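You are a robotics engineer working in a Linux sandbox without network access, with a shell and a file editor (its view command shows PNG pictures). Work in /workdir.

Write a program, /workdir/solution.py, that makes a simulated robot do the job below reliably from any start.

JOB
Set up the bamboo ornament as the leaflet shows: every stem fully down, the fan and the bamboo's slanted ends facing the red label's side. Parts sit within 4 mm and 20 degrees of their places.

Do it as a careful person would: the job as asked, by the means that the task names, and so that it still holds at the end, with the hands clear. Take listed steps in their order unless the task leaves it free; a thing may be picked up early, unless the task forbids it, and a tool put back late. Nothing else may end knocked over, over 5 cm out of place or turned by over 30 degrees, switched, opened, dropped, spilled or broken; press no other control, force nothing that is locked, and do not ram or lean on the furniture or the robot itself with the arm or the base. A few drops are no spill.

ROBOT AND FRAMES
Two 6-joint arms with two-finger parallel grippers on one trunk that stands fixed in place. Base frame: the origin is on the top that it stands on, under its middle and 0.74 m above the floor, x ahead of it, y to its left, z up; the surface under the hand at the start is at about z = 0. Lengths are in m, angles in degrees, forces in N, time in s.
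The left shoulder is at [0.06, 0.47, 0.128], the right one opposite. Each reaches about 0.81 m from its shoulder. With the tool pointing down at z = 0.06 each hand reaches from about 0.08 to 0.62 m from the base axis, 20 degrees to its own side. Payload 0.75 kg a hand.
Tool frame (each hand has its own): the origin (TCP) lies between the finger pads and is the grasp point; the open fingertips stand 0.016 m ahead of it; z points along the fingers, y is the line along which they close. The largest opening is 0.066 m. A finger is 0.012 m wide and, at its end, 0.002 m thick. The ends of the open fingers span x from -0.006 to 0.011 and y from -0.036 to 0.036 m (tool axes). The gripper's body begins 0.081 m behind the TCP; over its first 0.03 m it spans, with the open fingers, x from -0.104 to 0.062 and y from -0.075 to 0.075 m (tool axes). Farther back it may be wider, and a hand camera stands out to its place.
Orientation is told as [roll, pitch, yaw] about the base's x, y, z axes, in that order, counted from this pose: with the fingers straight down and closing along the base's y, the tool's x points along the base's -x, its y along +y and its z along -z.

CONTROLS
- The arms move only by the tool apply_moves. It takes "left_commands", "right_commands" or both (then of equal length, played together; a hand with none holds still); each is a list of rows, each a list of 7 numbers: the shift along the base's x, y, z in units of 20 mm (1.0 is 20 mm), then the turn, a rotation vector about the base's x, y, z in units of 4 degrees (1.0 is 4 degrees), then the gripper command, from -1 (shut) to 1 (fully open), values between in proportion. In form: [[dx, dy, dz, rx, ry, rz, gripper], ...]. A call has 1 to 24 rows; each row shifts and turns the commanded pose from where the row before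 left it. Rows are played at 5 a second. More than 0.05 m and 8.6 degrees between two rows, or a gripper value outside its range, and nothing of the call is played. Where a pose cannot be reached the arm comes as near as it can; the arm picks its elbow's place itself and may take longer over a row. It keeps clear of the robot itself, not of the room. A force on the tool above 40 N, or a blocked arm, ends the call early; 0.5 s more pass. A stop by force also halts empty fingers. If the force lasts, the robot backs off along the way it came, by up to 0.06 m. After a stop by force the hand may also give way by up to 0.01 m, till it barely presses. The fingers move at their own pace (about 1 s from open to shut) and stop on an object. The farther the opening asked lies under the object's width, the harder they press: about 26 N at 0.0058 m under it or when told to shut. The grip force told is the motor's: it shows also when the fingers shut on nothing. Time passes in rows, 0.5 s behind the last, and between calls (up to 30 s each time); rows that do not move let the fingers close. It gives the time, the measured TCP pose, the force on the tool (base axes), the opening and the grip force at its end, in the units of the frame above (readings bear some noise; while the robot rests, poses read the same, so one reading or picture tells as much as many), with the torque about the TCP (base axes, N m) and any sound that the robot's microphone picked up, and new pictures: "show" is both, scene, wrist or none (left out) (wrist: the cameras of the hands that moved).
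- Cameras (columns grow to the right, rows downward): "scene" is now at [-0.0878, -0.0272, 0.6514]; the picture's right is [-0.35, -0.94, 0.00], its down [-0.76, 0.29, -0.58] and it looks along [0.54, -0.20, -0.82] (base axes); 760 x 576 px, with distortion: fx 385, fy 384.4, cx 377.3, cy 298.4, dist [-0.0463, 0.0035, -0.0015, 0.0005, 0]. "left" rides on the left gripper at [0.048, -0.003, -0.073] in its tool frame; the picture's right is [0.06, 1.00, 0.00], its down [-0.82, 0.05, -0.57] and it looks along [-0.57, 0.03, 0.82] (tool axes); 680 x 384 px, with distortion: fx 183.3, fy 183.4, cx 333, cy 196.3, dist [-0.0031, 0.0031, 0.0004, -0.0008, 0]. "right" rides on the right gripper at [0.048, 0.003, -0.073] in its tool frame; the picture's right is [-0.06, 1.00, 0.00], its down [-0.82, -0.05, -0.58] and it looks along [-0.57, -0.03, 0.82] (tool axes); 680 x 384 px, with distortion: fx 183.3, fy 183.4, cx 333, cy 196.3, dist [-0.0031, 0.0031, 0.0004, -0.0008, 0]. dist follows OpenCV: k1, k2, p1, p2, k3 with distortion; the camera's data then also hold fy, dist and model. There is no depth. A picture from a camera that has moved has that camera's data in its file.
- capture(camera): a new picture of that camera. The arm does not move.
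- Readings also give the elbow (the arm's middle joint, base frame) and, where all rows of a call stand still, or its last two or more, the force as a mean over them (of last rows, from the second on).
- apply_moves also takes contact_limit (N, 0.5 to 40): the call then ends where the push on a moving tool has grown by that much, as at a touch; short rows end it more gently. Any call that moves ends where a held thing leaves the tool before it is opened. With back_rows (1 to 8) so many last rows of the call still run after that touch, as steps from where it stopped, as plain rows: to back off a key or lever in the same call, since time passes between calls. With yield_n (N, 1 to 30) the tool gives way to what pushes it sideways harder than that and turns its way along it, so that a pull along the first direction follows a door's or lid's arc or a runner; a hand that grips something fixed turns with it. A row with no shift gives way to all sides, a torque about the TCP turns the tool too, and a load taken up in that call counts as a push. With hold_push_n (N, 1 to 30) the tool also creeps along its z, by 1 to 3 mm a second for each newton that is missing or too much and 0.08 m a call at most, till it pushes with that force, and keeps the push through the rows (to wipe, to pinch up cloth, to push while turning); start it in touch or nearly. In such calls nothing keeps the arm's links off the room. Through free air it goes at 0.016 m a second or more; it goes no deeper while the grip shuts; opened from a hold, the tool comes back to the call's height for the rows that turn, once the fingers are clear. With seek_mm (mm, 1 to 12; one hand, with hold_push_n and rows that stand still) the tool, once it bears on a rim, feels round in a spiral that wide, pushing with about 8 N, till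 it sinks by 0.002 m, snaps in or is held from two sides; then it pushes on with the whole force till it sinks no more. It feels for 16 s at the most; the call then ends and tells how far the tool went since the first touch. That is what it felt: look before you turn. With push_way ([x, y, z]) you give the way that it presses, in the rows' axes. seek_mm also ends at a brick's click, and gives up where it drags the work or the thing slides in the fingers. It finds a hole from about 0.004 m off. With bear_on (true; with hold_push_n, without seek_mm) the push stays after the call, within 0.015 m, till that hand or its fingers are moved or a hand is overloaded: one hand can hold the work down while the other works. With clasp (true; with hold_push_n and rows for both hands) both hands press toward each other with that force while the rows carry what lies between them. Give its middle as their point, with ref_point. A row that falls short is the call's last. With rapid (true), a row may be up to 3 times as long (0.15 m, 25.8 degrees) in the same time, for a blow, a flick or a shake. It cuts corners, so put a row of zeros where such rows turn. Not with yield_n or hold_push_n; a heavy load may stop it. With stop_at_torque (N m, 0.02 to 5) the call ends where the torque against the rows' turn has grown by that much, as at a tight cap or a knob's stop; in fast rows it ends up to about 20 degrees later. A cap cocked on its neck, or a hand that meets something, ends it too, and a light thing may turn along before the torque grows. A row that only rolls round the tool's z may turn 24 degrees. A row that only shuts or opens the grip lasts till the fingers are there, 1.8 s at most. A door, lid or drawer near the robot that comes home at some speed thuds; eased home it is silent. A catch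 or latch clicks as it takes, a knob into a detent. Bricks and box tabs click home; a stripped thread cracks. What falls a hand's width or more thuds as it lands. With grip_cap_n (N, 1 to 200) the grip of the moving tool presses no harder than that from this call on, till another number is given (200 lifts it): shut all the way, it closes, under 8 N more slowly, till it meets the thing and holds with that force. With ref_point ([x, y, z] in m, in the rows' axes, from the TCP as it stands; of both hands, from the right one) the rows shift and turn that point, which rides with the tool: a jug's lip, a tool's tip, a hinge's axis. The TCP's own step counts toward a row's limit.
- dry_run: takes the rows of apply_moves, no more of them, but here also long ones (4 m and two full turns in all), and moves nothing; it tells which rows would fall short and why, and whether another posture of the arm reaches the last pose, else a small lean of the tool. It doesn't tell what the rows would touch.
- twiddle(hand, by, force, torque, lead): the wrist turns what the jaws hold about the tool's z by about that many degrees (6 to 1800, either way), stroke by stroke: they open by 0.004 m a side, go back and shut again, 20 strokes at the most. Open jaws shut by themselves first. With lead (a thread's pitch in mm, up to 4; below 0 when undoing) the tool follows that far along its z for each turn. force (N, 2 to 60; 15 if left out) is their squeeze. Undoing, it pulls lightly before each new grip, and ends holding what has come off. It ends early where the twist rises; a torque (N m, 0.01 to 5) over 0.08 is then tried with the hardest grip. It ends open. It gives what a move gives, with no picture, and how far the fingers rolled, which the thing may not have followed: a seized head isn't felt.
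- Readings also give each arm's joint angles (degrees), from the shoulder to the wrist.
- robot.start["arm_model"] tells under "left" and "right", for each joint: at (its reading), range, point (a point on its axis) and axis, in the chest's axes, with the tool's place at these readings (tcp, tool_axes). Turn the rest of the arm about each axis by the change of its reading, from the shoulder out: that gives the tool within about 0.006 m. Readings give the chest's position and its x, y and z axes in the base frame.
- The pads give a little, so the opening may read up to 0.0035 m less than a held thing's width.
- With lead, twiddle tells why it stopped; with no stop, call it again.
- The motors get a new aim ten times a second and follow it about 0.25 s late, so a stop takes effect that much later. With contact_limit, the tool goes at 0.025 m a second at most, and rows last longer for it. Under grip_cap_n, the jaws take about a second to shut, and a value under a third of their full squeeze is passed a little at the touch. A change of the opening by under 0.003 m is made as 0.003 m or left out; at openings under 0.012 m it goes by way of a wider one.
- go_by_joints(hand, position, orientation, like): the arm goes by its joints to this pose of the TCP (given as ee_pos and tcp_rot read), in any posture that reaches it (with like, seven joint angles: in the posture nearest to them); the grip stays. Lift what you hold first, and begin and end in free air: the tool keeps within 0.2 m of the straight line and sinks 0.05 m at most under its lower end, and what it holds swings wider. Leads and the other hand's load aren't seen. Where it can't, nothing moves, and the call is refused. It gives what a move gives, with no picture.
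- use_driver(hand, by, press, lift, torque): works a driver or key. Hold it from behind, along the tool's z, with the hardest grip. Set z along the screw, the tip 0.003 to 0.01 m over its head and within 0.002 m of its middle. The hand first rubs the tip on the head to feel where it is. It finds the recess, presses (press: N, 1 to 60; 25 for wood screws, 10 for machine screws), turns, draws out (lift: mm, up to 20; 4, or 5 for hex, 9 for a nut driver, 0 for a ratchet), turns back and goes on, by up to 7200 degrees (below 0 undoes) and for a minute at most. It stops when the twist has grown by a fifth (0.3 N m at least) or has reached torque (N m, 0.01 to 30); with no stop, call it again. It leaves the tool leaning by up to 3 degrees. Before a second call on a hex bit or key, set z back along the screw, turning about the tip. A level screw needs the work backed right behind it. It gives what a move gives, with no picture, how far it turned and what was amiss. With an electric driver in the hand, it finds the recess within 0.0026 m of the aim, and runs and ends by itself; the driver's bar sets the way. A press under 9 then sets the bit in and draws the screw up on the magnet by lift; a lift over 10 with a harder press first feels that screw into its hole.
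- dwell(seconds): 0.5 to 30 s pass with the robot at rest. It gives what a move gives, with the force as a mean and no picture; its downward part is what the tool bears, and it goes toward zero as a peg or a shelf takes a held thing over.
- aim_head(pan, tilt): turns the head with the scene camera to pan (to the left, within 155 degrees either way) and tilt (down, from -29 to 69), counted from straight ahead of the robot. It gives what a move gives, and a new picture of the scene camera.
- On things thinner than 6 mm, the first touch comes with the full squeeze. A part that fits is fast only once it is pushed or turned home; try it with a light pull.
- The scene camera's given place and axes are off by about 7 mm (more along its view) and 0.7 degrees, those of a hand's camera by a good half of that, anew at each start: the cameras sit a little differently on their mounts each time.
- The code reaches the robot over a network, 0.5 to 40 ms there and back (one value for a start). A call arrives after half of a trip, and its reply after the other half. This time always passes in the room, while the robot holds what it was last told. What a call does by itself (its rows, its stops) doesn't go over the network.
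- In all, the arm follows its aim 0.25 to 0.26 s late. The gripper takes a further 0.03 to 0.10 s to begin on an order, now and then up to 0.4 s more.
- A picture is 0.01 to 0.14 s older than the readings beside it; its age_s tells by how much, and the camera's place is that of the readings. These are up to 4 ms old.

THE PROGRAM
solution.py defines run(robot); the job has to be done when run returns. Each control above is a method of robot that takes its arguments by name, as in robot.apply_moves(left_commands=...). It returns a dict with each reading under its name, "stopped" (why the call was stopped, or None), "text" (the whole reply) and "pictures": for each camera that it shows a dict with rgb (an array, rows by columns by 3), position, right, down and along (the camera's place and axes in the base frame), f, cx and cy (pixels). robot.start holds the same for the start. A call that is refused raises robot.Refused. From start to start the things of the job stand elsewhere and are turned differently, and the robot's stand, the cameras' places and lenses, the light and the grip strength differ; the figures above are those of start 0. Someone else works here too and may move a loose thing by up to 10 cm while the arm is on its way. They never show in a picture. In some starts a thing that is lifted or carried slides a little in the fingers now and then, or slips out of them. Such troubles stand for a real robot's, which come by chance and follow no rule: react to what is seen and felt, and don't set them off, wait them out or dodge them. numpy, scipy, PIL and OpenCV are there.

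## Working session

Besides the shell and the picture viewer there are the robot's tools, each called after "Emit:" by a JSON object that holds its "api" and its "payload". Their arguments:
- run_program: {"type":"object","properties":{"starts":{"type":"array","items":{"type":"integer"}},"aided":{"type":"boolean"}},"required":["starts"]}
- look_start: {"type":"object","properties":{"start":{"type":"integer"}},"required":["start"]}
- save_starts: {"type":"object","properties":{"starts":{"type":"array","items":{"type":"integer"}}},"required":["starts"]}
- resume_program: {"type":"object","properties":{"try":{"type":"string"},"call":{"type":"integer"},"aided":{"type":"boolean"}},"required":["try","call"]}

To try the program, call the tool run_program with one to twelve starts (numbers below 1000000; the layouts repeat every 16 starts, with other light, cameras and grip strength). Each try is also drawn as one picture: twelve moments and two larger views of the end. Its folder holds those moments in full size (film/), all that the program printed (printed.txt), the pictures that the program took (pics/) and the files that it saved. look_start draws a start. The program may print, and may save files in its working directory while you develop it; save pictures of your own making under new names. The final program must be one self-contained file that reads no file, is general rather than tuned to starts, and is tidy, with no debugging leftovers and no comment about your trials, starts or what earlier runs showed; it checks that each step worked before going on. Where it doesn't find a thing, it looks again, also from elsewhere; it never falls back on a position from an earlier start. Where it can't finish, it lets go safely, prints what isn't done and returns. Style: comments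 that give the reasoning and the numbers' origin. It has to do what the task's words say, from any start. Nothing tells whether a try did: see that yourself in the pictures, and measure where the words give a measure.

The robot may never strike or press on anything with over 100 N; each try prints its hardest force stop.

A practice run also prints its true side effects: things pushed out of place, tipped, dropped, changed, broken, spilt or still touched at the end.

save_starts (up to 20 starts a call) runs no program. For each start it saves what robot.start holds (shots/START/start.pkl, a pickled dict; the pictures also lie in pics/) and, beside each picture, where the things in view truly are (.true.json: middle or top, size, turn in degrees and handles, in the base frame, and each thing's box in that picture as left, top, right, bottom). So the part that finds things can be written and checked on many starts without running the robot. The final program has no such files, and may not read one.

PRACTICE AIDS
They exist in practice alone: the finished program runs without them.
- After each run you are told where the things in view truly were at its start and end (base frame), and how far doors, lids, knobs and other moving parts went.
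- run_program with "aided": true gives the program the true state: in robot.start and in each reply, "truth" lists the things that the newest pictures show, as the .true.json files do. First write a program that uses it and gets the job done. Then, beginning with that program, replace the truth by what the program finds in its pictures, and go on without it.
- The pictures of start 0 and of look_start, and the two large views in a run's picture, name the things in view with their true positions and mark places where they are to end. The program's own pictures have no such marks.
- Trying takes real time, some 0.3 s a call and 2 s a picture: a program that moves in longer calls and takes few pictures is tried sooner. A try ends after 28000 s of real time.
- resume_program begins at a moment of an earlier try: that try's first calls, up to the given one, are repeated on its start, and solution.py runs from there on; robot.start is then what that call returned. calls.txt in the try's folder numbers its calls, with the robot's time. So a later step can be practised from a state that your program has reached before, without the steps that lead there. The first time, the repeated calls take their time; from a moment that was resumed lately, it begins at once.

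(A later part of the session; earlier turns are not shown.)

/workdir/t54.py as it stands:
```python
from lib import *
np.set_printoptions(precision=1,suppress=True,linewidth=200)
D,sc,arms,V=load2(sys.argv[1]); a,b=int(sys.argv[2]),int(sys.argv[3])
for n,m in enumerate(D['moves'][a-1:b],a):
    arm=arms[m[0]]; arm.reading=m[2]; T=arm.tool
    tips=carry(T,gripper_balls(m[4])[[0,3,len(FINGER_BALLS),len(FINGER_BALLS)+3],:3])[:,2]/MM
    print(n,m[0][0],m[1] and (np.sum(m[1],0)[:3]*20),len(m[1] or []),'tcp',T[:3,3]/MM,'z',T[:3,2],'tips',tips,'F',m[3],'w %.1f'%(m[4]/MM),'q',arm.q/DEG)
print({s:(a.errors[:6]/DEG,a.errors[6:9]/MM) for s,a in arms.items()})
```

```bash
cd /workdir && cat src/e_view.py src/f_scene.py
```

```text
# ---------------------------------------------------------------- pictures

class Lens:
    """A hand camera, with its pictures' distortion taken out."""

    def __init__(self, picture):
        self.focal = np.array([picture["f"], picture.get("fy", picture["f"])])
        self.centre = np.array([picture["cx"], picture["cy"]])
        self.size = np.array(picture["rgb"].shape[1::-1])
        self.gains = np.ones(3)  # for red, green and blue, against its colour cast
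        matrix = np.diag([*self.focal, 1.0])
        matrix[:2, 2] = self.centre
        self.maps = cv2.initUndistortRectifyMap(matrix, np.array(picture.get("dist", [0.0] * 5)),
                                                None, matrix, tuple(self.size), cv2.CV_32FC1)

    def straightened(self, rgb):
        return cv2.remap(np.ascontiguousarray(rgb), *self.maps, cv2.INTER_CUBIC)

    def pixels(self, points):
        """Of points in camera axes; those behind the camera land far outside the picture."""
        return points[..., :2] / np.maximum(points[..., 2:], 1e-4) * self.focal + self.centre

    def rays(self, pixels):
        return np.concatenate([(pixels - self.centre) / self.focal, np.ones_like(pixels[..., :1])], -1)

    def open_area(self, camera, opening):
        """The pixels that the hand's own fingers do not cover, with 2 mm to spare."""
        area = np.ones(self.size[::-1], np.uint8)
        area[(self.maps[0] < 2) | (self.maps[0] > self.size[0] - 3)
             | (self.maps[1] < 2) | (self.maps[1] > self.size[1] - 3)] = 0
        for side in (-1, 1):
            corners = np.array([(x * MM, side * (opening / 2 + y * MM), (z + 2.5) * MM)
                                for z, x0, x1, thick in FINGER[:-1] for x in (x0 - 1, x1 + 1)
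                                for y in (-1.5, thick + 1.5)])
            finger = self.pixels(carry(inverse(camera), corners))
            # Its carriage, too near the lens to project, fills the picture's lower corner.
            border, root = (side > 0) * self.size[0], finger[finger[:, 1].argmax(), 0]
            carriage = [(border, 0.44 * self.size[1]), (border, self.size[1]), (root, self.size[1])]
            cv2.fillConvexPoly(area, cv2.convexHull(np.vstack([finger, carriage]).astype(np.int32)), 0)
        return area


def lookup(image, pixels):
    """The image's values at the nearest pixels; what lies outside gets those of its border."""
    columns = np.clip(pixels[..., 0] + 0.5, 0, image.shape[1] - 1).astype(np.intp)
    return image[np.clip(pixels[..., 1] + 0.5, 0, image.shape[0] - 1).astype(np.intp), columns]


def unhidden(eyes, points, solids, balls=None):
    """Whether nothing lies between each eye (..., 3) and each point (n, 3)."""
    toward = eyes[..., None, :] - points
    length = norm(toward)[..., None]
    steps = np.minimum(np.r_[4, 8, 13:60:7, 62:250:12] * MM, length - 25 * MM)
    probes = points[:, None] + steps[..., None] * (toward / length)[..., None, :]
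    return gaps(probes, 0.0, solids, balls).min(-1) > 0


class View:
    """A picture of a hand camera, with the arm's reading at that time."""

    def __init__(self, arm, reply):
        self.arm, self.lens, self.reading = arm, arm.lens, arm.reading
        self.rgb = self.lens.straightened(reply["pictures"][arm.side]["rgb"])
        self.opening, self.screen = arm.width, arm.other.screen()
        self.place()

    def place(self):
        """Works out the camera's pose and the colours, with its errors as they are known by now."""
        self.camera = self.arm.true_tool(*self.reading, self.arm.errors) @ self.arm.camera
        self.bits = colour_bits(np.minimum(self.rgb * self.lens.gains, 255)) | OPEN
        self.bits *= self.lens.open_area(self.arm.camera, self.opening)

    @property
    def eye(self):
        return self.camera[:3, 3]

    def pixels(self, points):
        return self.lens.pixels((points - self.eye) @ self.camera[:3, :3])

    def covers(self, points):
        return lookup(self.bits, self.pixels(points)) > 0

    def sees(self, points, solids):
        return unhidden(self.eye, points, solids, self.screen)

    def without(self, parts):
        """This view with these parts blanked out, so that their colours speak for nothing else."""
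        rest = copy(self)
        rest.bits = self.bits.copy()
        for part in parts:
            for piece in part.kind.look.pieces:
                points = carry(inverse(self.camera) @ part.frame, piece.points)
                points = points[points[:, 2] > 20 * MM]
                if len(points) > 2:
                    hull = cv2.convexHull(self.lens.pixels(points).round().astype(np.int32))
                    spare = (2 * MM + 2 * piece.rough) * self.lens.focal[0] / points[:, 2].mean() + 1
                    cv2.fillConvexPoly(rest.bits, hull, 0)
                    cv2.polylines(rest.bits, [hull], True, 0, int(2 * spare))
        return rest

    def edges_of(self, things):
        """A picture that is 1 along the smooth outlines of these things (look, frame)."""
        image = np.zeros(self.bits.shape, np.uint8)
        for look, frame in things:
            for piece in look.pieces:
                points = carry(inverse(self.camera) @ frame, piece.points)
                if piece.rough < MM and points[:, 2].min() > 20 * MM:
                    hull = cv2.convexHull((8 * self.lens.pixels(points)).round().astype(np.int32))
                    cv2.polylines(image, [hull], True, 1, 2, shift=3)
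        return image

    def on_level(self, pixels, z):
        """Where the rays through these pixels meet a level plane."""
        rays = self.lens.rays(pixels) @ self.camera[:3, :3].T
        return self.eye + rays * (z - self.eye[2]) / np.minimum(rays[..., 2:], -1e-3)


# ---------------------------------------------------------------- the base's holes

def dark_spots(rgb):
    """The outlines (32 pixels each, to a fraction) of dark ellipses on a bright ground."""
    grey = rgb.astype(np.float32).mean(2)
    ground = cv2.morphologyEx(grey, cv2.MORPH_CLOSE, np.ones((51, 51), np.uint8))
    dark = ((grey < 0.62 * ground) & (ground > 110)).astype(np.uint8)
    angle = np.linspace(0, 2 * np.pi, 32, endpoint=False)
    circle, across = np.c_[np.cos(angle), np.sin(angle)], np.arange(-2, 3.01, 0.25)
    spots = []
    for contour in cv2.findContours(dark, cv2.RETR_LIST, cv2.CHAIN_APPROX_NONE)[0]:
        if len(contour) < 7:
            continue
        middle, sizes, slant = cv2.fitEllipse(contour)
        half = np.array(sizes) / 2
        if not (0.6 < half[0] and half[1] < min(45, half[0] / 0.3)
                and 0.8 < cv2.contourArea(contour) / (np.pi * half.prod()) < 1.15
                and lookup(dark, np.array(middle))):
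            continue
        axes = turn(Z, slant * DEG)[:2, :2]
        rim, outward = circle * half @ axes.T + middle, unit(circle / half @ axes.T)
        line = rim[:, None] + outward[:, None] * across[:, None]
        rise = np.diff(map_coordinates(grey, line[..., ::-1].transpose(2, 0, 1), order=1), axis=1)
        weight = np.maximum(rise, 0) ** 2 + 1e-9
        spots.append(rim + outward * (weight @ (across[1:] - 0.125) / weight.sum(1))[:, None])
    return spots


def find_holes(view):
    """Looks for the base's pattern of holes in one view. Gives the numbers of the holes found
    and the pixels of their middles, or None. The camera's pose may be some degrees off."""
    spots = []
    for outline in dark_spots(view.rgb):
        rim = view.on_level(outline, BASE_TOP * MM)[:, :2]
        if norm(rim - view.eye[:2]).max() < 0.7:
            fit = np.linalg.lstsq(np.c_[2 * rim, np.ones(len(rim))], (rim ** 2).sum(1), rcond=None)[0]
            radii = norm(rim - fit[:2])
            if 4 * MM < radii.mean() < 19 * MM and radii.std() < 0.17 * radii.mean():
                spots.append((*fit[:2], radii.mean()))
    if len(spots) < 5:
        return None
    spots = np.array(spots)
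    seen, model = spots[:, :2] @ [1, 1j], HOLES @ [1, 1j]
    alike = np.abs(np.log(spots[:, 2, None] / HOLE_RADII)) < 0.38
    # Any two spots taken for any two holes fix a turn, a scale and a shift; the best one wins.
    i, k = np.nonzero(alike)
    a, b = np.triu_indices(len(i), 1)
    usable = np.abs(model[k[a]] - model[k[b]]) > 50 * MM
    a, b = a[usable], b[usable]
    factor = (seen[i[a]] - seen[i[b]]) / (model[k[a]] - model[k[b]])
    usable = np.abs(np.abs(factor) - 1) < 0.25
    if not usable.any():
        return None
    a, factor = a[usable], factor[usable]
    guess = seen[i[a], None] + factor[:, None] * (model - model[k[a], None])
    apart = np.where(alike, np.abs(guess[:, None] - seen[:, None]), 1)
    best = apart[np.minimum(apart.min(1), 9 * MM).sum(1).argmin()]
    holes = np.flatnonzero(best.min(0) < 7 * MM)
    if len(holes) < 6:
        return None
    middles = spots[best.argmin(0)[holes], :2]
    return holes, view.pixels(np.c_[middles, np.full(len(holes), BASE_TOP * MM)])


def level_pose(x, y, yaw):
    return along(X, x) @ along(Y, y) @ turn(Z, yaw)


def base_from_holes(view, holes, pixels):
    """(x, y, yaw) of the base as one view has it."""
    seen, model = view.on_level(pixels, BASE_TOP * MM)[:, :2] @ [1, 1j], HOLES[holes] @ [1, 1j]
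    yaw = np.angle(np.vdot(model - model.mean(), seen - seen.mean()))
    middle = seen.mean() - np.exp(1j * yaw) * model.mean()
    return np.array([middle.real, middle.imag, yaw])


def calibrate(arms, sightings):
    """Fits both arms' errors and the base's place to views of its holes: [(view, holes, pixels)].
    Gives the base's pose and how badly each view fits (about 1 is usual)."""
    count = len(Arm.ERROR_SIZES)
    sizes = np.r_[Arm.ERROR_SIZES, Arm.ERROR_SIZES, 0.05, 0.05, 0.5]
    start = np.r_[arms[0].errors, arms[1].errors, base_from_holes(*sightings[-1])]
    # Besides the pixels' own noise, each view may be off as a whole by what the model leaves out.
    whiteners = []
    for view, _, pixels in sightings:
        points = carry(inverse(view.camera), view.on_level(pixels, BASE_TOP * MM))
        nudges = twist(np.diag([0.4 * MM] * 3 + [0.12 * DEG] * 3))
        effects = (view.lens.pixels(carry(nudges, points)) - pixels).reshape(6, -1)
        spread = effects.T @ effects + 0.15 ** 2 * np.eye(pixels.size)
        whiteners.append(np.linalg.inv(np.linalg.cholesky(spread)))

    def misfits(x):
        mouths = carry(level_pose(*x[-3:]), HOLE_MOUTHS)
        result = [None] * len(sightings)
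        for arm, errors in zip(arms, (x[:count], x[count:-3])):
            own = [n for n, sighting in enumerate(sightings) if sighting[0].arm is arm]
            if own:
                joints, tools = map(np.array, zip(*(sightings[n][0].reading for n in own)))
                cameras = arm.true_tool(joints, tools, errors) @ arm.mount @ twist(errors[9:])
                for n, seen in zip(own, arm.lens.pixels(carry(inverse(cameras), mouths))):
                    _, holes, pixels = sightings[n]
                    result[n] = whiteners[n] @ (seen[holes] - pixels).ravel()
        return result

    def residuals(x):
        return np.concatenate(misfits(x) + [x[:-3] / sizes[:-3]])

    x = least_squares(residuals, start, x_scale=sizes, loss="soft_l1", f_scale=2, max_nfev=40).x
    arms[0].errors, arms[1].errors = x[:count], x[count:-3]
    return level_pose(*x[-3:]), np.array([np.sqrt(np.mean(m ** 2)) for m in misfits(x)])


def balance(lens, views, base):
    """Takes out a camera's colour cast by the base's top, where that is lit but not glaring."""
    points = carry(base, BASE_LOOK.points[BASE_LOOK.sections == 1])
    rgb = np.vstack([lookup(view.rgb, view.pixels(points))[view.covers(points)] for view in views])
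    rgb = rgb[(rgb.min(1) > 110) & (rgb.max(1) < 250)]
    if len(rgb) > 10:
        lens.gains = TOP_TINT / np.median(rgb / rgb[:, 1:2], 0)


# ---------------------------------------------------------------- what stands on the table

class Part:
    def __init__(self, kind, frame=None):
        self.kind = kind
        self.place = frame  # its frame, unless it is held; while it is lost, its last known one
        self.lost = frame is None
        self.holder = None  # the Arm that has it; then `grip` is its frame in the tool's
        self.grip = None

    @property
    def frame(self):
        return self.holder.tool @ self.grip if self.holder else self.place

    def put(self, frame):
        self.place, self.lost = trued(frame), False
        if self.holder:
            self.grip = inverse(self.holder.tool) @ self.place

    def pass_to(self, arm):
        """Notes that this arm now has it, or none."""
        frame = self.frame
        if self.holder:
            self.holder.load = None
        self.holder = arm
        if arm:
            arm.load = self
        self.put(frame)

    def balls_in(self, frame):
        balls = self.kind.balls()
        return np.c_[carry(frame, balls[:, :3]), balls[:, 3]]

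    def point(self, height):
        """A point of its axis, so many mm over its foot."""
        return self.frame[:3, 3] + np.multiply.outer(np.multiply(height, MM), self.frame[:3, 2])

    @property
    def upright(self):
        return self.frame[2, 2] > 0.94


# The fingertips may come close to the table for a thing that lies there: it counts as lower then.
TABLE, LOW_TABLE = (Solid(ORIGIN, (-1000, 1500), (-1500, 1500), (-200, top)) for top in (0, -5))
# The robot's own mast and arm bases, and the neighbouring work place with its leads, boxes and
# chart, which is simply kept out of. It starts 0.15 m to the robot's left at the nearest.
FIXED = [cylinder(ORIGIN, 58, (0, 60)), cylinder(shift([-0.01, 0, 0]), 45, (0, 300)),
         Solid(ORIGIN, (-160, 20), (-70, 70), (300, 750))]
for _shoulder in SHOULDERS.values():
    FIXED += [cylinder(shift(_shoulder * [1, 1, 0]), 112, (0, 22)),
              cylinder(shift(_shoulder * [1, 1, 0]), 72, (0, 160))]
NEIGHBOUR = [Solid(ORIGIN, (150, 410), (185, 900), (0, 16)),
             Solid(ORIGIN, (390, 800), (150, 900), (0, 105)),
             Solid(ORIGIN, (500, 800), (270, 900), (0, 330))]
# Till the table has been looked over, all of it counts as covered with things as high as a
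# sprig in its stand, its middle as high as the tall bamboo, and its far side as the leaflet.
UNSEEN = [Solid(ORIGIN, (-50, 800), (-750, 200), (0, 135)),
          Solid(ORIGIN, (120, 800), (-300, 200), (0, 195)),
          Solid(ORIGIN, (470, 800), (-550, 150), (0, 270))]


class Scene:
    def __init__(self):
        self.rng = np.random.default_rng(0)
        self.base = None      # its pose
        self.leaflet = None   # its pose
        self.stands = {}      # a solid for each of STANDS
        self.parts = [Part(kind) for kind in ORDER]
        self.unseen = UNSEEN  # where there may be things not yet found
        self.sought = []      # the parts that the last search did not find

    @property
    def unsure(self):
        """Whether a part has gone missing and has not been looked for since."""
        return any(part.lost and part not in self.sought for part in self.parts)

    def mind_the_lost(self):
        """Keeps the arms above wherever a lost part may be: within 0.2 m of its last place, since
        things are moved by 0.1 m and may roll on, or anywhere if it was never seen."""
        self.sought = [part for part in self.parts if part.lost]
        self.unseen = UNSEEN[-1:] if self.leaflet is None else []
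        for part in self.sought:
            height = (0, part.kind.length + STAND_FLOOR)
            self.unseen.append(Solid(ORIGIN, (-50, 800), (-750, 200), height) if part.place is None
                               else cylinder(shift(part.place[:3, 3] * [1, 1, 0]), 200, height))

    def standing(self, without=None):
        """The parts whose places are known and that no hand holds."""
        return [part for part in self.parts if not (part is without or part.lost or part.holder)]

    def things(self, without=None, base=True):
        """The solids of all that has been found, which may hide something or be in the way."""
        found = list(self.stands.values())
        if base and self.base is not None:
            found.append(Solid(self.base, (-BASE_HALF, BASE_HALF), (-BASE_HALF, BASE_HALF), (0, RIM_TOP)))
        if self.leaflet is not None:
            found += leaflet_solids(self.leaflet)
        return found + [solid for part in self.standing(without) for solid in part.kind.solids(part.frame)]

    def looks(self, without=None):
        return [(BASE_LOOK, self.base)] + [(part.kind.look, part.frame) for part in self.standing(without)]

    def obstacles(self, without=None, table=TABLE):
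        return self.things(without) + FIXED + NEIGHBOUR + self.unseen + [table]

    def seat(self, hole):
        """The frame of a part that stands fully down in a hole."""
        return self.base @ shift([*HOLES[hole], HOLE_FLOOR * MM])

    def hole_of(self, part):
        """The number of the base's hole that a part stands in, or None."""
        if part.lost or part.holder or not part.upright:
            return None
        foot = carry(inverse(self.base), part.point([0]))[0]
        apart = norm(HOLES - foot[:2])
        return apart.argmin() if apart.min() < 7 * MM and foot[2] < (BASE_TOP - 5) * MM else None

    def part_in(self, hole):
        return next((part for part in self.parts if self.hole_of(part) == hole), None)

    def move_base(self, frame):
        for part in self.parts:
            if self.hole_of(part) is not None:
                part.put(frame @ inverse(self.base) @ part.frame)
        self.base = frame

    def done(self, hole):
        """Whether the hole's part is in it, within the job's 4 mm and 20 degrees less a reserve
        for the error in measuring."""
        part = self.part_in(hole)
        if part is None or part.kind is not ORDER[hole]:
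            return False
        turned = wrapped((heading(part.frame) - heading(self.base)) * part.kind.faces)
        return part.frame[2, 3] < (HOLE_FLOOR + 3.5) * MM and abs(turned) <= 14 * DEG * part.kind.faces


def leaflet_solids(frame):
    return [Solid(frame @ turn(X, -LEAFLET_LEAN), (-LEAFLET_HALF, LEAFLET_HALF), (0, 40),
                  (0, LEAFLET_SLOPE)),
            Solid(frame, (-LEAFLET_HALF, LEAFLET_HALF), (60, 195), (0, 110))]
```

```bash
cd /workdir && python t54.py 017_start57 38 46 | cut -c1-230; cat src/d_arm.py
```

```text
38 l [0. 0. 0.] 2 tcp [397.5  36.9 133.7] z [ 0.8 -0.3 -0.5] tips [127.8 120.5 127.5 120.2] F [ 0.5 -0.5 -6. ] w 25.8 q [ -64.9   19.5  102.2   80.    38.4 -103.4]
39 l [-112.5 -224.8   39.1] 19 tcp [ 290.4 -187.9  179.2] z [ 0.8 -0.4 -0.5] tips [173.2 165.8 173.6 166.2] F [-1.6 17.8 -1.2] w 25.8 q [-82.2  53.2  33.9  53.4  59.8 -67.6]
40 l [0. 0. 0.] 2 tcp [ 290.3 -188.1  179.2] z [ 0.8 -0.4 -0.5] tips [173.2 165.8 173.7 166.3] F [-0.4 10.7 -0.4] w 25.8 q [-82.2  53.1  34.   53.5  59.6 -67.9]
41 r [  87.2  244.2 -254. ] 17 tcp [ 348.2 -221.7  100.2] z [-0.6  0.3 -0.7] tips [92.5 98.1 83.5 89.1] F [ 0.1 -1.9  2.1] w 66.0 q [25.3 25.7 88.8 30.  96.  31.4]
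42 l [ 6.1  0.9 -6.1] 1 tcp [ 290.9 -190.   177.3] z [ 0.8 -0.4 -0.5] tips [171.4 163.9 171.7 164.3] F [-1.2  4.9  0.6] w 25.8 q [-82.1  53.5  33.7  53.4  59.1 -67.4]
43 l [ 0.4  0.8 -4.2] 1 tcp [ 291.4 -188.8  167.9] z [ 0.8 -0.4 -0.5] tips [161.9 154.6 161.8 154.5] F [-2.7 19.  -2.1] w 25.8 q [-82.   54.5  32.9  52.5  60.1 -66.5]
44 l [-3.   1.  13.3] 1 tcp [ 291.1 -188.9  164.2] z [ 0.8 -0.4 -0.5] tips [158.2 150.9 158.1 150.7] F [  1.5 -13.1  -1.3] w 25.8 q [-82.   54.4  33.6  52.4  59.7 -66.6]
45 l None 0 tcp [ 291.2 -188.8  164.7] z [ 0.8 -0.4 -0.5] tips [158.6 151.3 158.6 151.2] F [ 0.6 -6.5 -1.4] w 25.8 q [-82.   54.3  33.8  52.5  59.6 -66.8]
46 r [ -87.8 -245.2  254. ] 15 tcp [ 268.  -468.7  361.3] z [ 0. -0. -1.] tips [346.2 346.1 346.5 346.4] F [-0.1  1.9 -3.9] w 66.0 q [  0.1 -23.   86.7  -0.3 115.9  -0.4]
{'right': (array([ 1.7,  0.3, -0.2, -3.6, -1.9,  3.8]), array([-0.6,  1.6,  0.4])), 'left': (array([ 0.3,  0.1,  0.2,  1.4,  1.2, -0.3]), array([ 0.6, -1.6,  1.4]))}
# ---------------------------------------------------------------- moving an arm

class Arm:
    """One arm. Its readings are off by some mm and degrees; `errors` holds what explains that:
    six joint offsets, a shift of the shoulder, and a shift and a turn of the camera on its mount.
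    Everything outside this class is in true poses and true joint angles."""

    ERROR_SIZES = np.r_[np.array([1, 0.5, 0.5, 2.5, 1.5, 2.5]) * DEG, [2.5 * MM] * 3,
                        [3 * MM] * 3, [0.4 * DEG] * 3]
    LEVERS = np.array([0.6, 0.6, 0.5, 0.25, 0.3, 0.13])  # how far each joint moves the hand, m/rad
    # A joint sags under its command by this much for each metre of lever that the arm's weight has
    # on it, and friction holds it till the command leads it by SLACK (both from logged moves; the
    # slack on the low side, as too much of it would make the joint overshoot).
    SOFTNESS = np.array([0, 2.15, 2.0, 4.5, 2.3, 0]) * DEG
    SLACK = np.array([0.22, 0.55, 0.38, 0.05, 0.05, 0.28]) * DEG

    def __init__(self, robot, side, scene):
        self.robot, self.side, self.scene = robot, side, scene
        self.other, self.errors = None, np.zeros(len(self.ERROR_SIZES))
        self.opening = WIDEST  # as told to the fingers
        self.load = None       # the Part in the fingers
        self.ahead = []        # tool poses that it is about to take; the other arm keeps off them
        self.shunned = []      # postures in which a step has gone wrong
        # The robot keeps the hand, taken as wide open, out of this (mapped with dry_run).
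        self.guard = cylinder(shift(SHOULDERS[side] * [1, 1, 0]), 119, (0, 88))
        self.take_reading(robot.start)
        self.lead = np.zeros(6)  # where each joint's command lies within its slack
        picture = robot.start["pictures"][side]
        axes = np.array([picture["right"], picture["down"], picture["along"]]).T
        camera = pose(Rotation.from_matrix(axes).as_matrix(), picture["position"])
        self.mount = inverse(self.reading[1]) @ camera
        self.lens = Lens(picture)

    def take_reading(self, reply):
        joints = np.delete(reply[self.side + "_joint angles"], 2) * DEG
        if self.side == "left":
            joints *= [-1, 1, 1, -1, 1, -1]  # its rolling joints count the other way
        rotation = Rotation.from_euler("xyz", reply[self.side + "_tcp_rot"], degrees=True)
        self.reading = joints, pose(rotation.as_matrix() @ np.diag([-1, 1, -1]),
                                    reply[self.side + "_ee_pos"])
        self.width = reply[self.side + "_gripper_width"]
        self.force = np.array(reply[self.side + "_wrist_force"])

    def true_tool(self, joints, read_tool, errors):
        shoulder = SHOULDERS[self.side]
        return (links(joints + errors[:6], shoulder + errors[6:9])[0]
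                @ inverse(links(joints, shoulder)[0]) @ read_tool)

    @property
    def shoulder(self):
        return SHOULDERS[self.side] + self.errors[6:9]

    @property
    def camera(self):
        """The camera's pose on the tool."""
        return self.mount @ twist(self.errors[9:])

    @property
    def tool(self):
        return self.true_tool(*self.reading, self.errors)

    @property
    def q(self):
        return posture(self.tool, self.shoulder)[0]

    def on_tool(self):
        """The balls that ride on the tool as it is now, its load among them."""
        balls = gripper_balls(self.width)
        return np.vstack([balls, self.load.balls_in(self.load.grip)]) if self.load else balls

    def balls(self, tools, on_tool):
        """Centres and radii of the arm in all of these poses together."""
        centres, radii = arm_balls(posture(np.array(tools), self.shoulder)[0], self.shoulder, on_tool)
        return centres.reshape(-1, 3), np.tile(radii, len(tools))

    def claim(self):
        """The room that the other arm has to leave to this one."""
        return self.balls([self.tool] + self.ahead, self.on_tool())

    def screen(self, ahead=()):
        """What of it may hide something from the other arm's camera."""
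        return self.balls([self.tool, *ahead], gripper_balls(self.width))

    def clearance(self, q, on_tool=None, solids=None, shun_other=True):
        """The least gap to anything in postures q. Parts far from the TCP count as a little
        bigger, since a degree or two of sag moves them more."""
        on_tool = self.on_tool() if on_tool is None else on_tool
        centres, radii = arm_balls(q, self.shoulder, on_tool)
        count = len(on_tool)
        radii[:count] += 0.03 * norm(on_tool[:, :3])
        gap = gaps(centres, radii, self.scene.obstacles() if solids is None else solids,
                   self.other.claim() if shun_other else None).min(-1)
        own = norm(centres[..., :count:3, None, :] - centres[..., None, -4:, :])
        read_tool, hand = links(q - self.errors[:6], SHOULDERS[self.side])[0], gripper_balls(WIDEST)
        return np.min([gap, (own - radii[:count:3, None] - radii[-4:]).min((-1, -2)),
                       gaps(carry(read_tool, hand[:, :3]), hand[:, 3], [self.guard]).min(-1)], 0)

    def call(self, control, **arguments):
        try:
            reply = getattr(self.robot, control)(**arguments)
        except self.robot.Refused as refusal:
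            raise Trouble(f"the robot refused a move: {refusal}") from None
        self.take_reading(reply)
        self.other.take_reading(reply)
        return reply

    def sag(self, q):
        """The weight counts as one part at the hand's middle and 0.35 of that at the elbow."""
        tool, elbow, wrist = links(q[:, None] + 1e-4 * np.vstack([np.zeros(6), np.eye(6)]), self.shoulder)
        height = 0.35 * elbow[..., 2] + wrist[..., 2] + 0.1 * tool[..., 2, 2]
        return self.SOFTNESS * (height[:, 1:] - height[:, :1]) / 1e-4

    def follow(self, postures, picture=False):
        """Moves through these postures. The rows count from where the arm is read to be, and allow
        for the change in its sag. Where a joint turns round, its command crosses the slack at once."""
        path, leads = np.vstack([self.q, postures]), [self.lead]
        for step in np.diff(path, axis=0):
            leads.append(np.clip(leads[-1] + 10 * step, -self.SLACK, self.SLACK))
        aims = links(path + leads + self.sag(path) - self.errors[:6], SHOULDERS[self.side])[0]
        rows = []
        for step in difference(aims[:-1], aims[1:]) / ([20 * MM] * 3 + [4 * DEG] * 3):
            count = int(max(norm(step[:3]) / 2.4, norm(step[3:]) / 2.1)) + 1  # within a row's limits
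            rows += [[*map(float, step / count), self.grip_command]] * count
        self.lead = np.zeros(6)
        view = self.play(rows, picture)
        # A joint that has not stirred has taken up its part of the move in its slack.
        stuck = np.abs(self.q - path[0]) < 0.15 * DEG
        self.lead = np.clip(leads[-1] + stuck * (path[-1] - self.q), -self.SLACK, self.SLACK)
        return view

    @property
    def grip_command(self):
        return float(np.clip(2 * self.opening / WIDEST - 1, -1, 1))

    def still(self, count):
        return [[0.0] * 6 + [self.grip_command]] * count

    def play(self, rows, picture=False):
        """Plays rows; gives a View from their end if asked. A stop, or a load lost, is Trouble."""
        rows = rows + self.still(2 if picture else 0)
        for first in range(0, len(rows), 24):
            last = first + 24 >= len(rows)
            reply = self.call("apply_moves", show="wrist" if picture and last else "none",
                              **{self.side + "_commands": rows[first:first + 24]})
            if reply["stopped"]:
                raise Trouble(f"the {self.side} arm was stopped: {reply['stopped']}")
            if self.load and self.emptied():
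                raise Trouble(f"the {self.load.kind.name} has slipped out of the fingers")
        return View(self, reply) if picture else None

    def look(self):
        return self.play([], picture=True)

    def line(self, goal, step=10 * MM):
        """Postures that take the tool straight to a pose."""
        start = self.tool
        way = difference(start, goal)
        count = int(np.ceil(max(norm(way[:3]) / step, norm(way[3:]) / (5 * DEG), 1)))
        steps = twist(np.linspace(0, 1, count + 1)[1:, None] * way)
        poses = pose(steps[:, :3, :3] @ start[:3, :3], steps[:, :3, 3] + start[:3, 3])
        return posture(poses, self.shoulder)[0]

    def glide(self, goal, picture=False):
        return self.follow(self.line(goal), picture)

    def nudge(self, offset):
        self.glide(shift(offset) @ self.tool)

    def settle(self, goal, within):
        """Works the tool in on a pose, as friction leaves it short. `within`: mm along its axes."""
        before = np.inf
        for _ in range(5):
            miss = difference(ORIGIN, inverse(goal) @ self.tool)
            if (np.abs(miss[:3]) < np.multiply(within, MM)).all() and norm(miss[3:]) < 1.5 * DEG:
                return
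            if norm(miss[:3]) > max(0.8 * before, 8 * MM):
                raise Trouble(f"something holds the {self.side} hand up")
            before = norm(miss[:3])
            self.glide(goal)

    def lift(self, offset):
        """Moves by an offset, and on along it till the readings show that it has got there."""
        goal, way = self.tool[:3, 3] + offset, unit(offset)
        for _ in range(3):
            left = (goal - self.tool[:3, 3]) @ way
            if left < 3 * MM:
                return
            self.nudge(left * way)

    def touch_down(self):
        """Goes straight down till it meets something, by 0.36 m at the most."""
        rows = [[0, 0, -0.75, 0, 0, 0, self.grip_command]] * 24
        self.call("apply_moves", show="none", contact_limit=6, **{self.side + "_commands": rows})

    def set_opening(self, opening):
        if abs(opening - self.opening) > 1 * MM:
            self.opening = min(opening, WIDEST)
            self.play(self.still(1))

    def grips(self, width):
        """Whether the shut fingers have met something about that wide. The pads give up to 3.5 mm,
        and a sprig's head is thinner in places than its outline."""
        return width - 9 * MM < self.width < width + 4 * MM

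    def emptied(self):
        return self.width < 0.4 * MM

    def clear_of(self, tool, least=0.0):
        """The pose nearest to the given one, and at least so much higher, that has 15 mm of room
        all round and a straight way to it that is nowhere tighter than there."""
        offsets = np.vstack([grid([-1, 0, 1], [-1, 0, 1], [0]) * side + height * Z for side in (10 * MM, 22 * MM)
                             for height in np.r_[0, 6, 12:140:16] * MM + least]
                            + [np.outer(np.r_[15:100:15] * -MM, tool[:3, 2]) + least * Z])
        q, room = posture(along(offsets, np.linspace(0, 1, 7)) @ tool, self.shoulder)
        gap = self.clearance(q)
        lack = (np.maximum(15 * MM - gap[-1], 0) + 3 * np.maximum(gap[0] - gap.min(0), 0)
                + np.maximum(np.minimum(room[0], 0) - room.min(0), 0))
        return shift(offsets[(norm(offsets) + 15 * lack).argmin()]) @ tool

    def get_clear(self):
        for enough in (10 * MM, 4 * MM, 0):
            if self.clearance(self.q) < enough:
                self.glide(self.clear_of(self.tool))

    def route(self, goal, rng):
        """Postures from here to a goal, joined by straight runs in the joints that keep clear of
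        everything. A tree of runs grows from either end toward random stops till the two meet."""
        ends = np.array([self.q, goal])
        on_tool, solids = self.on_tool(), self.scene.obstacles()
        at_ends = self.clearance(ends, on_tool, solids)
        if at_ends[1] < 0 or (goal < LOWEST - 3 * DEG).any() or (goal > HIGHEST + 3 * DEG).any():
            raise NoWay(f"the {self.side} arm cannot be where it should go")

        def reach(a, b):
            """Gives b if the run from a to b is free, else a posture short of what blocks it.
            Near its ends a way may be as tight as they are; it has to open up from there."""
            q = np.linspace(a, b, int(np.abs(b - a) @ self.LEVERS / (15 * MM)) + 3)
            away = norm((q[:, None] - ends) * self.LEVERS)
            needed = np.minimum((at_ends - 3 * MM + 0.06 * care * away).min(1), care * 18 * MM)
            blocked = self.clearance(q, on_tool, solids) < needed
            return q[int(0.7 * blocked.argmax())] if blocked.any() else b

        def grow(tree, stop):
            way = min(tree, key=lambda way: norm((way[-1] - stop) * self.LEVERS))
            tree.append(way + [reach(way[-1], stop)])
            return tree[-1]

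        def shortened(way):
            for _ in range(50):
                a, b = np.sort(rng.integers(0, len(way) - 1, 2))
                cut = [way[n] + rng.choice([n == b, rng.random()]) * (way[n + 1] - way[n]) for n in (a, b)]
                if a < b and reach(*cut) is cut[1]:
                    way = way[:a + 1] + cut + way[b + 1:]
                    way = [q for q, before in zip(way, [np.inf] + way) if norm(q - before) > 1e-6]
            return np.array(way)

        care = 1
        if reach(ends[0], goal) is goal:
            return ends
        # The stops lie around the straight way, mostly above it, and ever farther out. From under
        # the other arm the only way out may be backward, so some lie behind the tool.
        count = 600
        share = np.clip(rng.uniform(-0.4, 1.4, (count, 1)), 0, 1)
        size, spread = rng.uniform(0.1, 1, (count, 1)), np.linspace(0.5, 3, count)[:, None]
        tools = links(ends[0] * (1 - share) + ends[1] * share, self.shoulder)[0]
        up = np.where(rng.random((count, 1)) < 0.2, -tools[:, :3, 2], Z)
        tools[:, :3, 3] += size * (spread * rng.normal(0, 0.05, (count, 3)) + 0.2 * up)
        tools = tools @ twist(size * spread * rng.normal(0, [0] * 3 + [0.25] * 3, (count, 6)))
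        trees = [[ends[0]]], [[ends[1]]]
        for n, stop in enumerate(np.clip(posture(tools, self.shoulder)[0], LOWEST, HIGHEST)):
            care = np.interp(n, [200, count], [1, 0.4])  # a tight way is better than none
            first = grow(trees[n % 2], stop)
            second = grow(trees[1 - n % 2], first[-1])
            if second[-1] is first[-1]:
                way = first + second[-2::-1]
                return shortened(way[::-1] if n % 2 else way)
        raise NoWay(f"no free way for the {self.side} arm")

    def travel(self, goal, picture=False):
        """Goes to a posture around the obstacles, slowly at both ends and where it is tight."""
        self.get_clear()
        way = self.route(goal, self.scene.rng)
        fine = np.vstack([np.linspace(a, b, 30)[1:] for a, b in zip(way, way[1:])])
        fine = np.vstack([way[:1], fine])
        tools = links(fine, self.shoulder)[0]
        steps = difference(tools[:-1], tools[1:])
        # A row is at most 32 mm, 7.5 degrees of the tool and 10 degrees of any joint.
        rows = np.max([norm(steps[:, :3]) / (32 * MM), norm(steps[:, 3:]) / (7.5 * DEG),
                       np.abs(np.diff(fine, axis=0)).max(1) / (10 * DEG)], 0)
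        time = np.r_[0, np.cumsum(rows * np.interp(self.clearance(fine[1:]), [18 * MM, AMPLE], [1.7, 1]))]
        pace = np.minimum(1, 0.4 * (1 + np.arange(int(time[-1]) + 3)))
        pace = np.minimum(pace, pace[::-1])
        ticks = np.cumsum(pace) / pace.sum() * time[-1]
        postures = np.stack([np.interp(ticks, time, joint) for joint in fine.T], 1)
        return self.follow(postures, picture)

    def park(self):
        """Goes high over its own side of the table, out of the other arm's way."""
        tool = shift([0.27, SHOULDERS[self.side][1], 0.36]) @ tool_facing(0, 0)
        goal = posture(tool, self.shoulder)[0]
        if np.abs(goal - self.q).max() > 6 * DEG:
            self.travel(goal)

    def make_room(self):
        """Sends the other arm away. If this one bars its way, this one goes first."""
        try:
            self.other.park()
        except NoWay:
            self.park()
            self.other.park()
```

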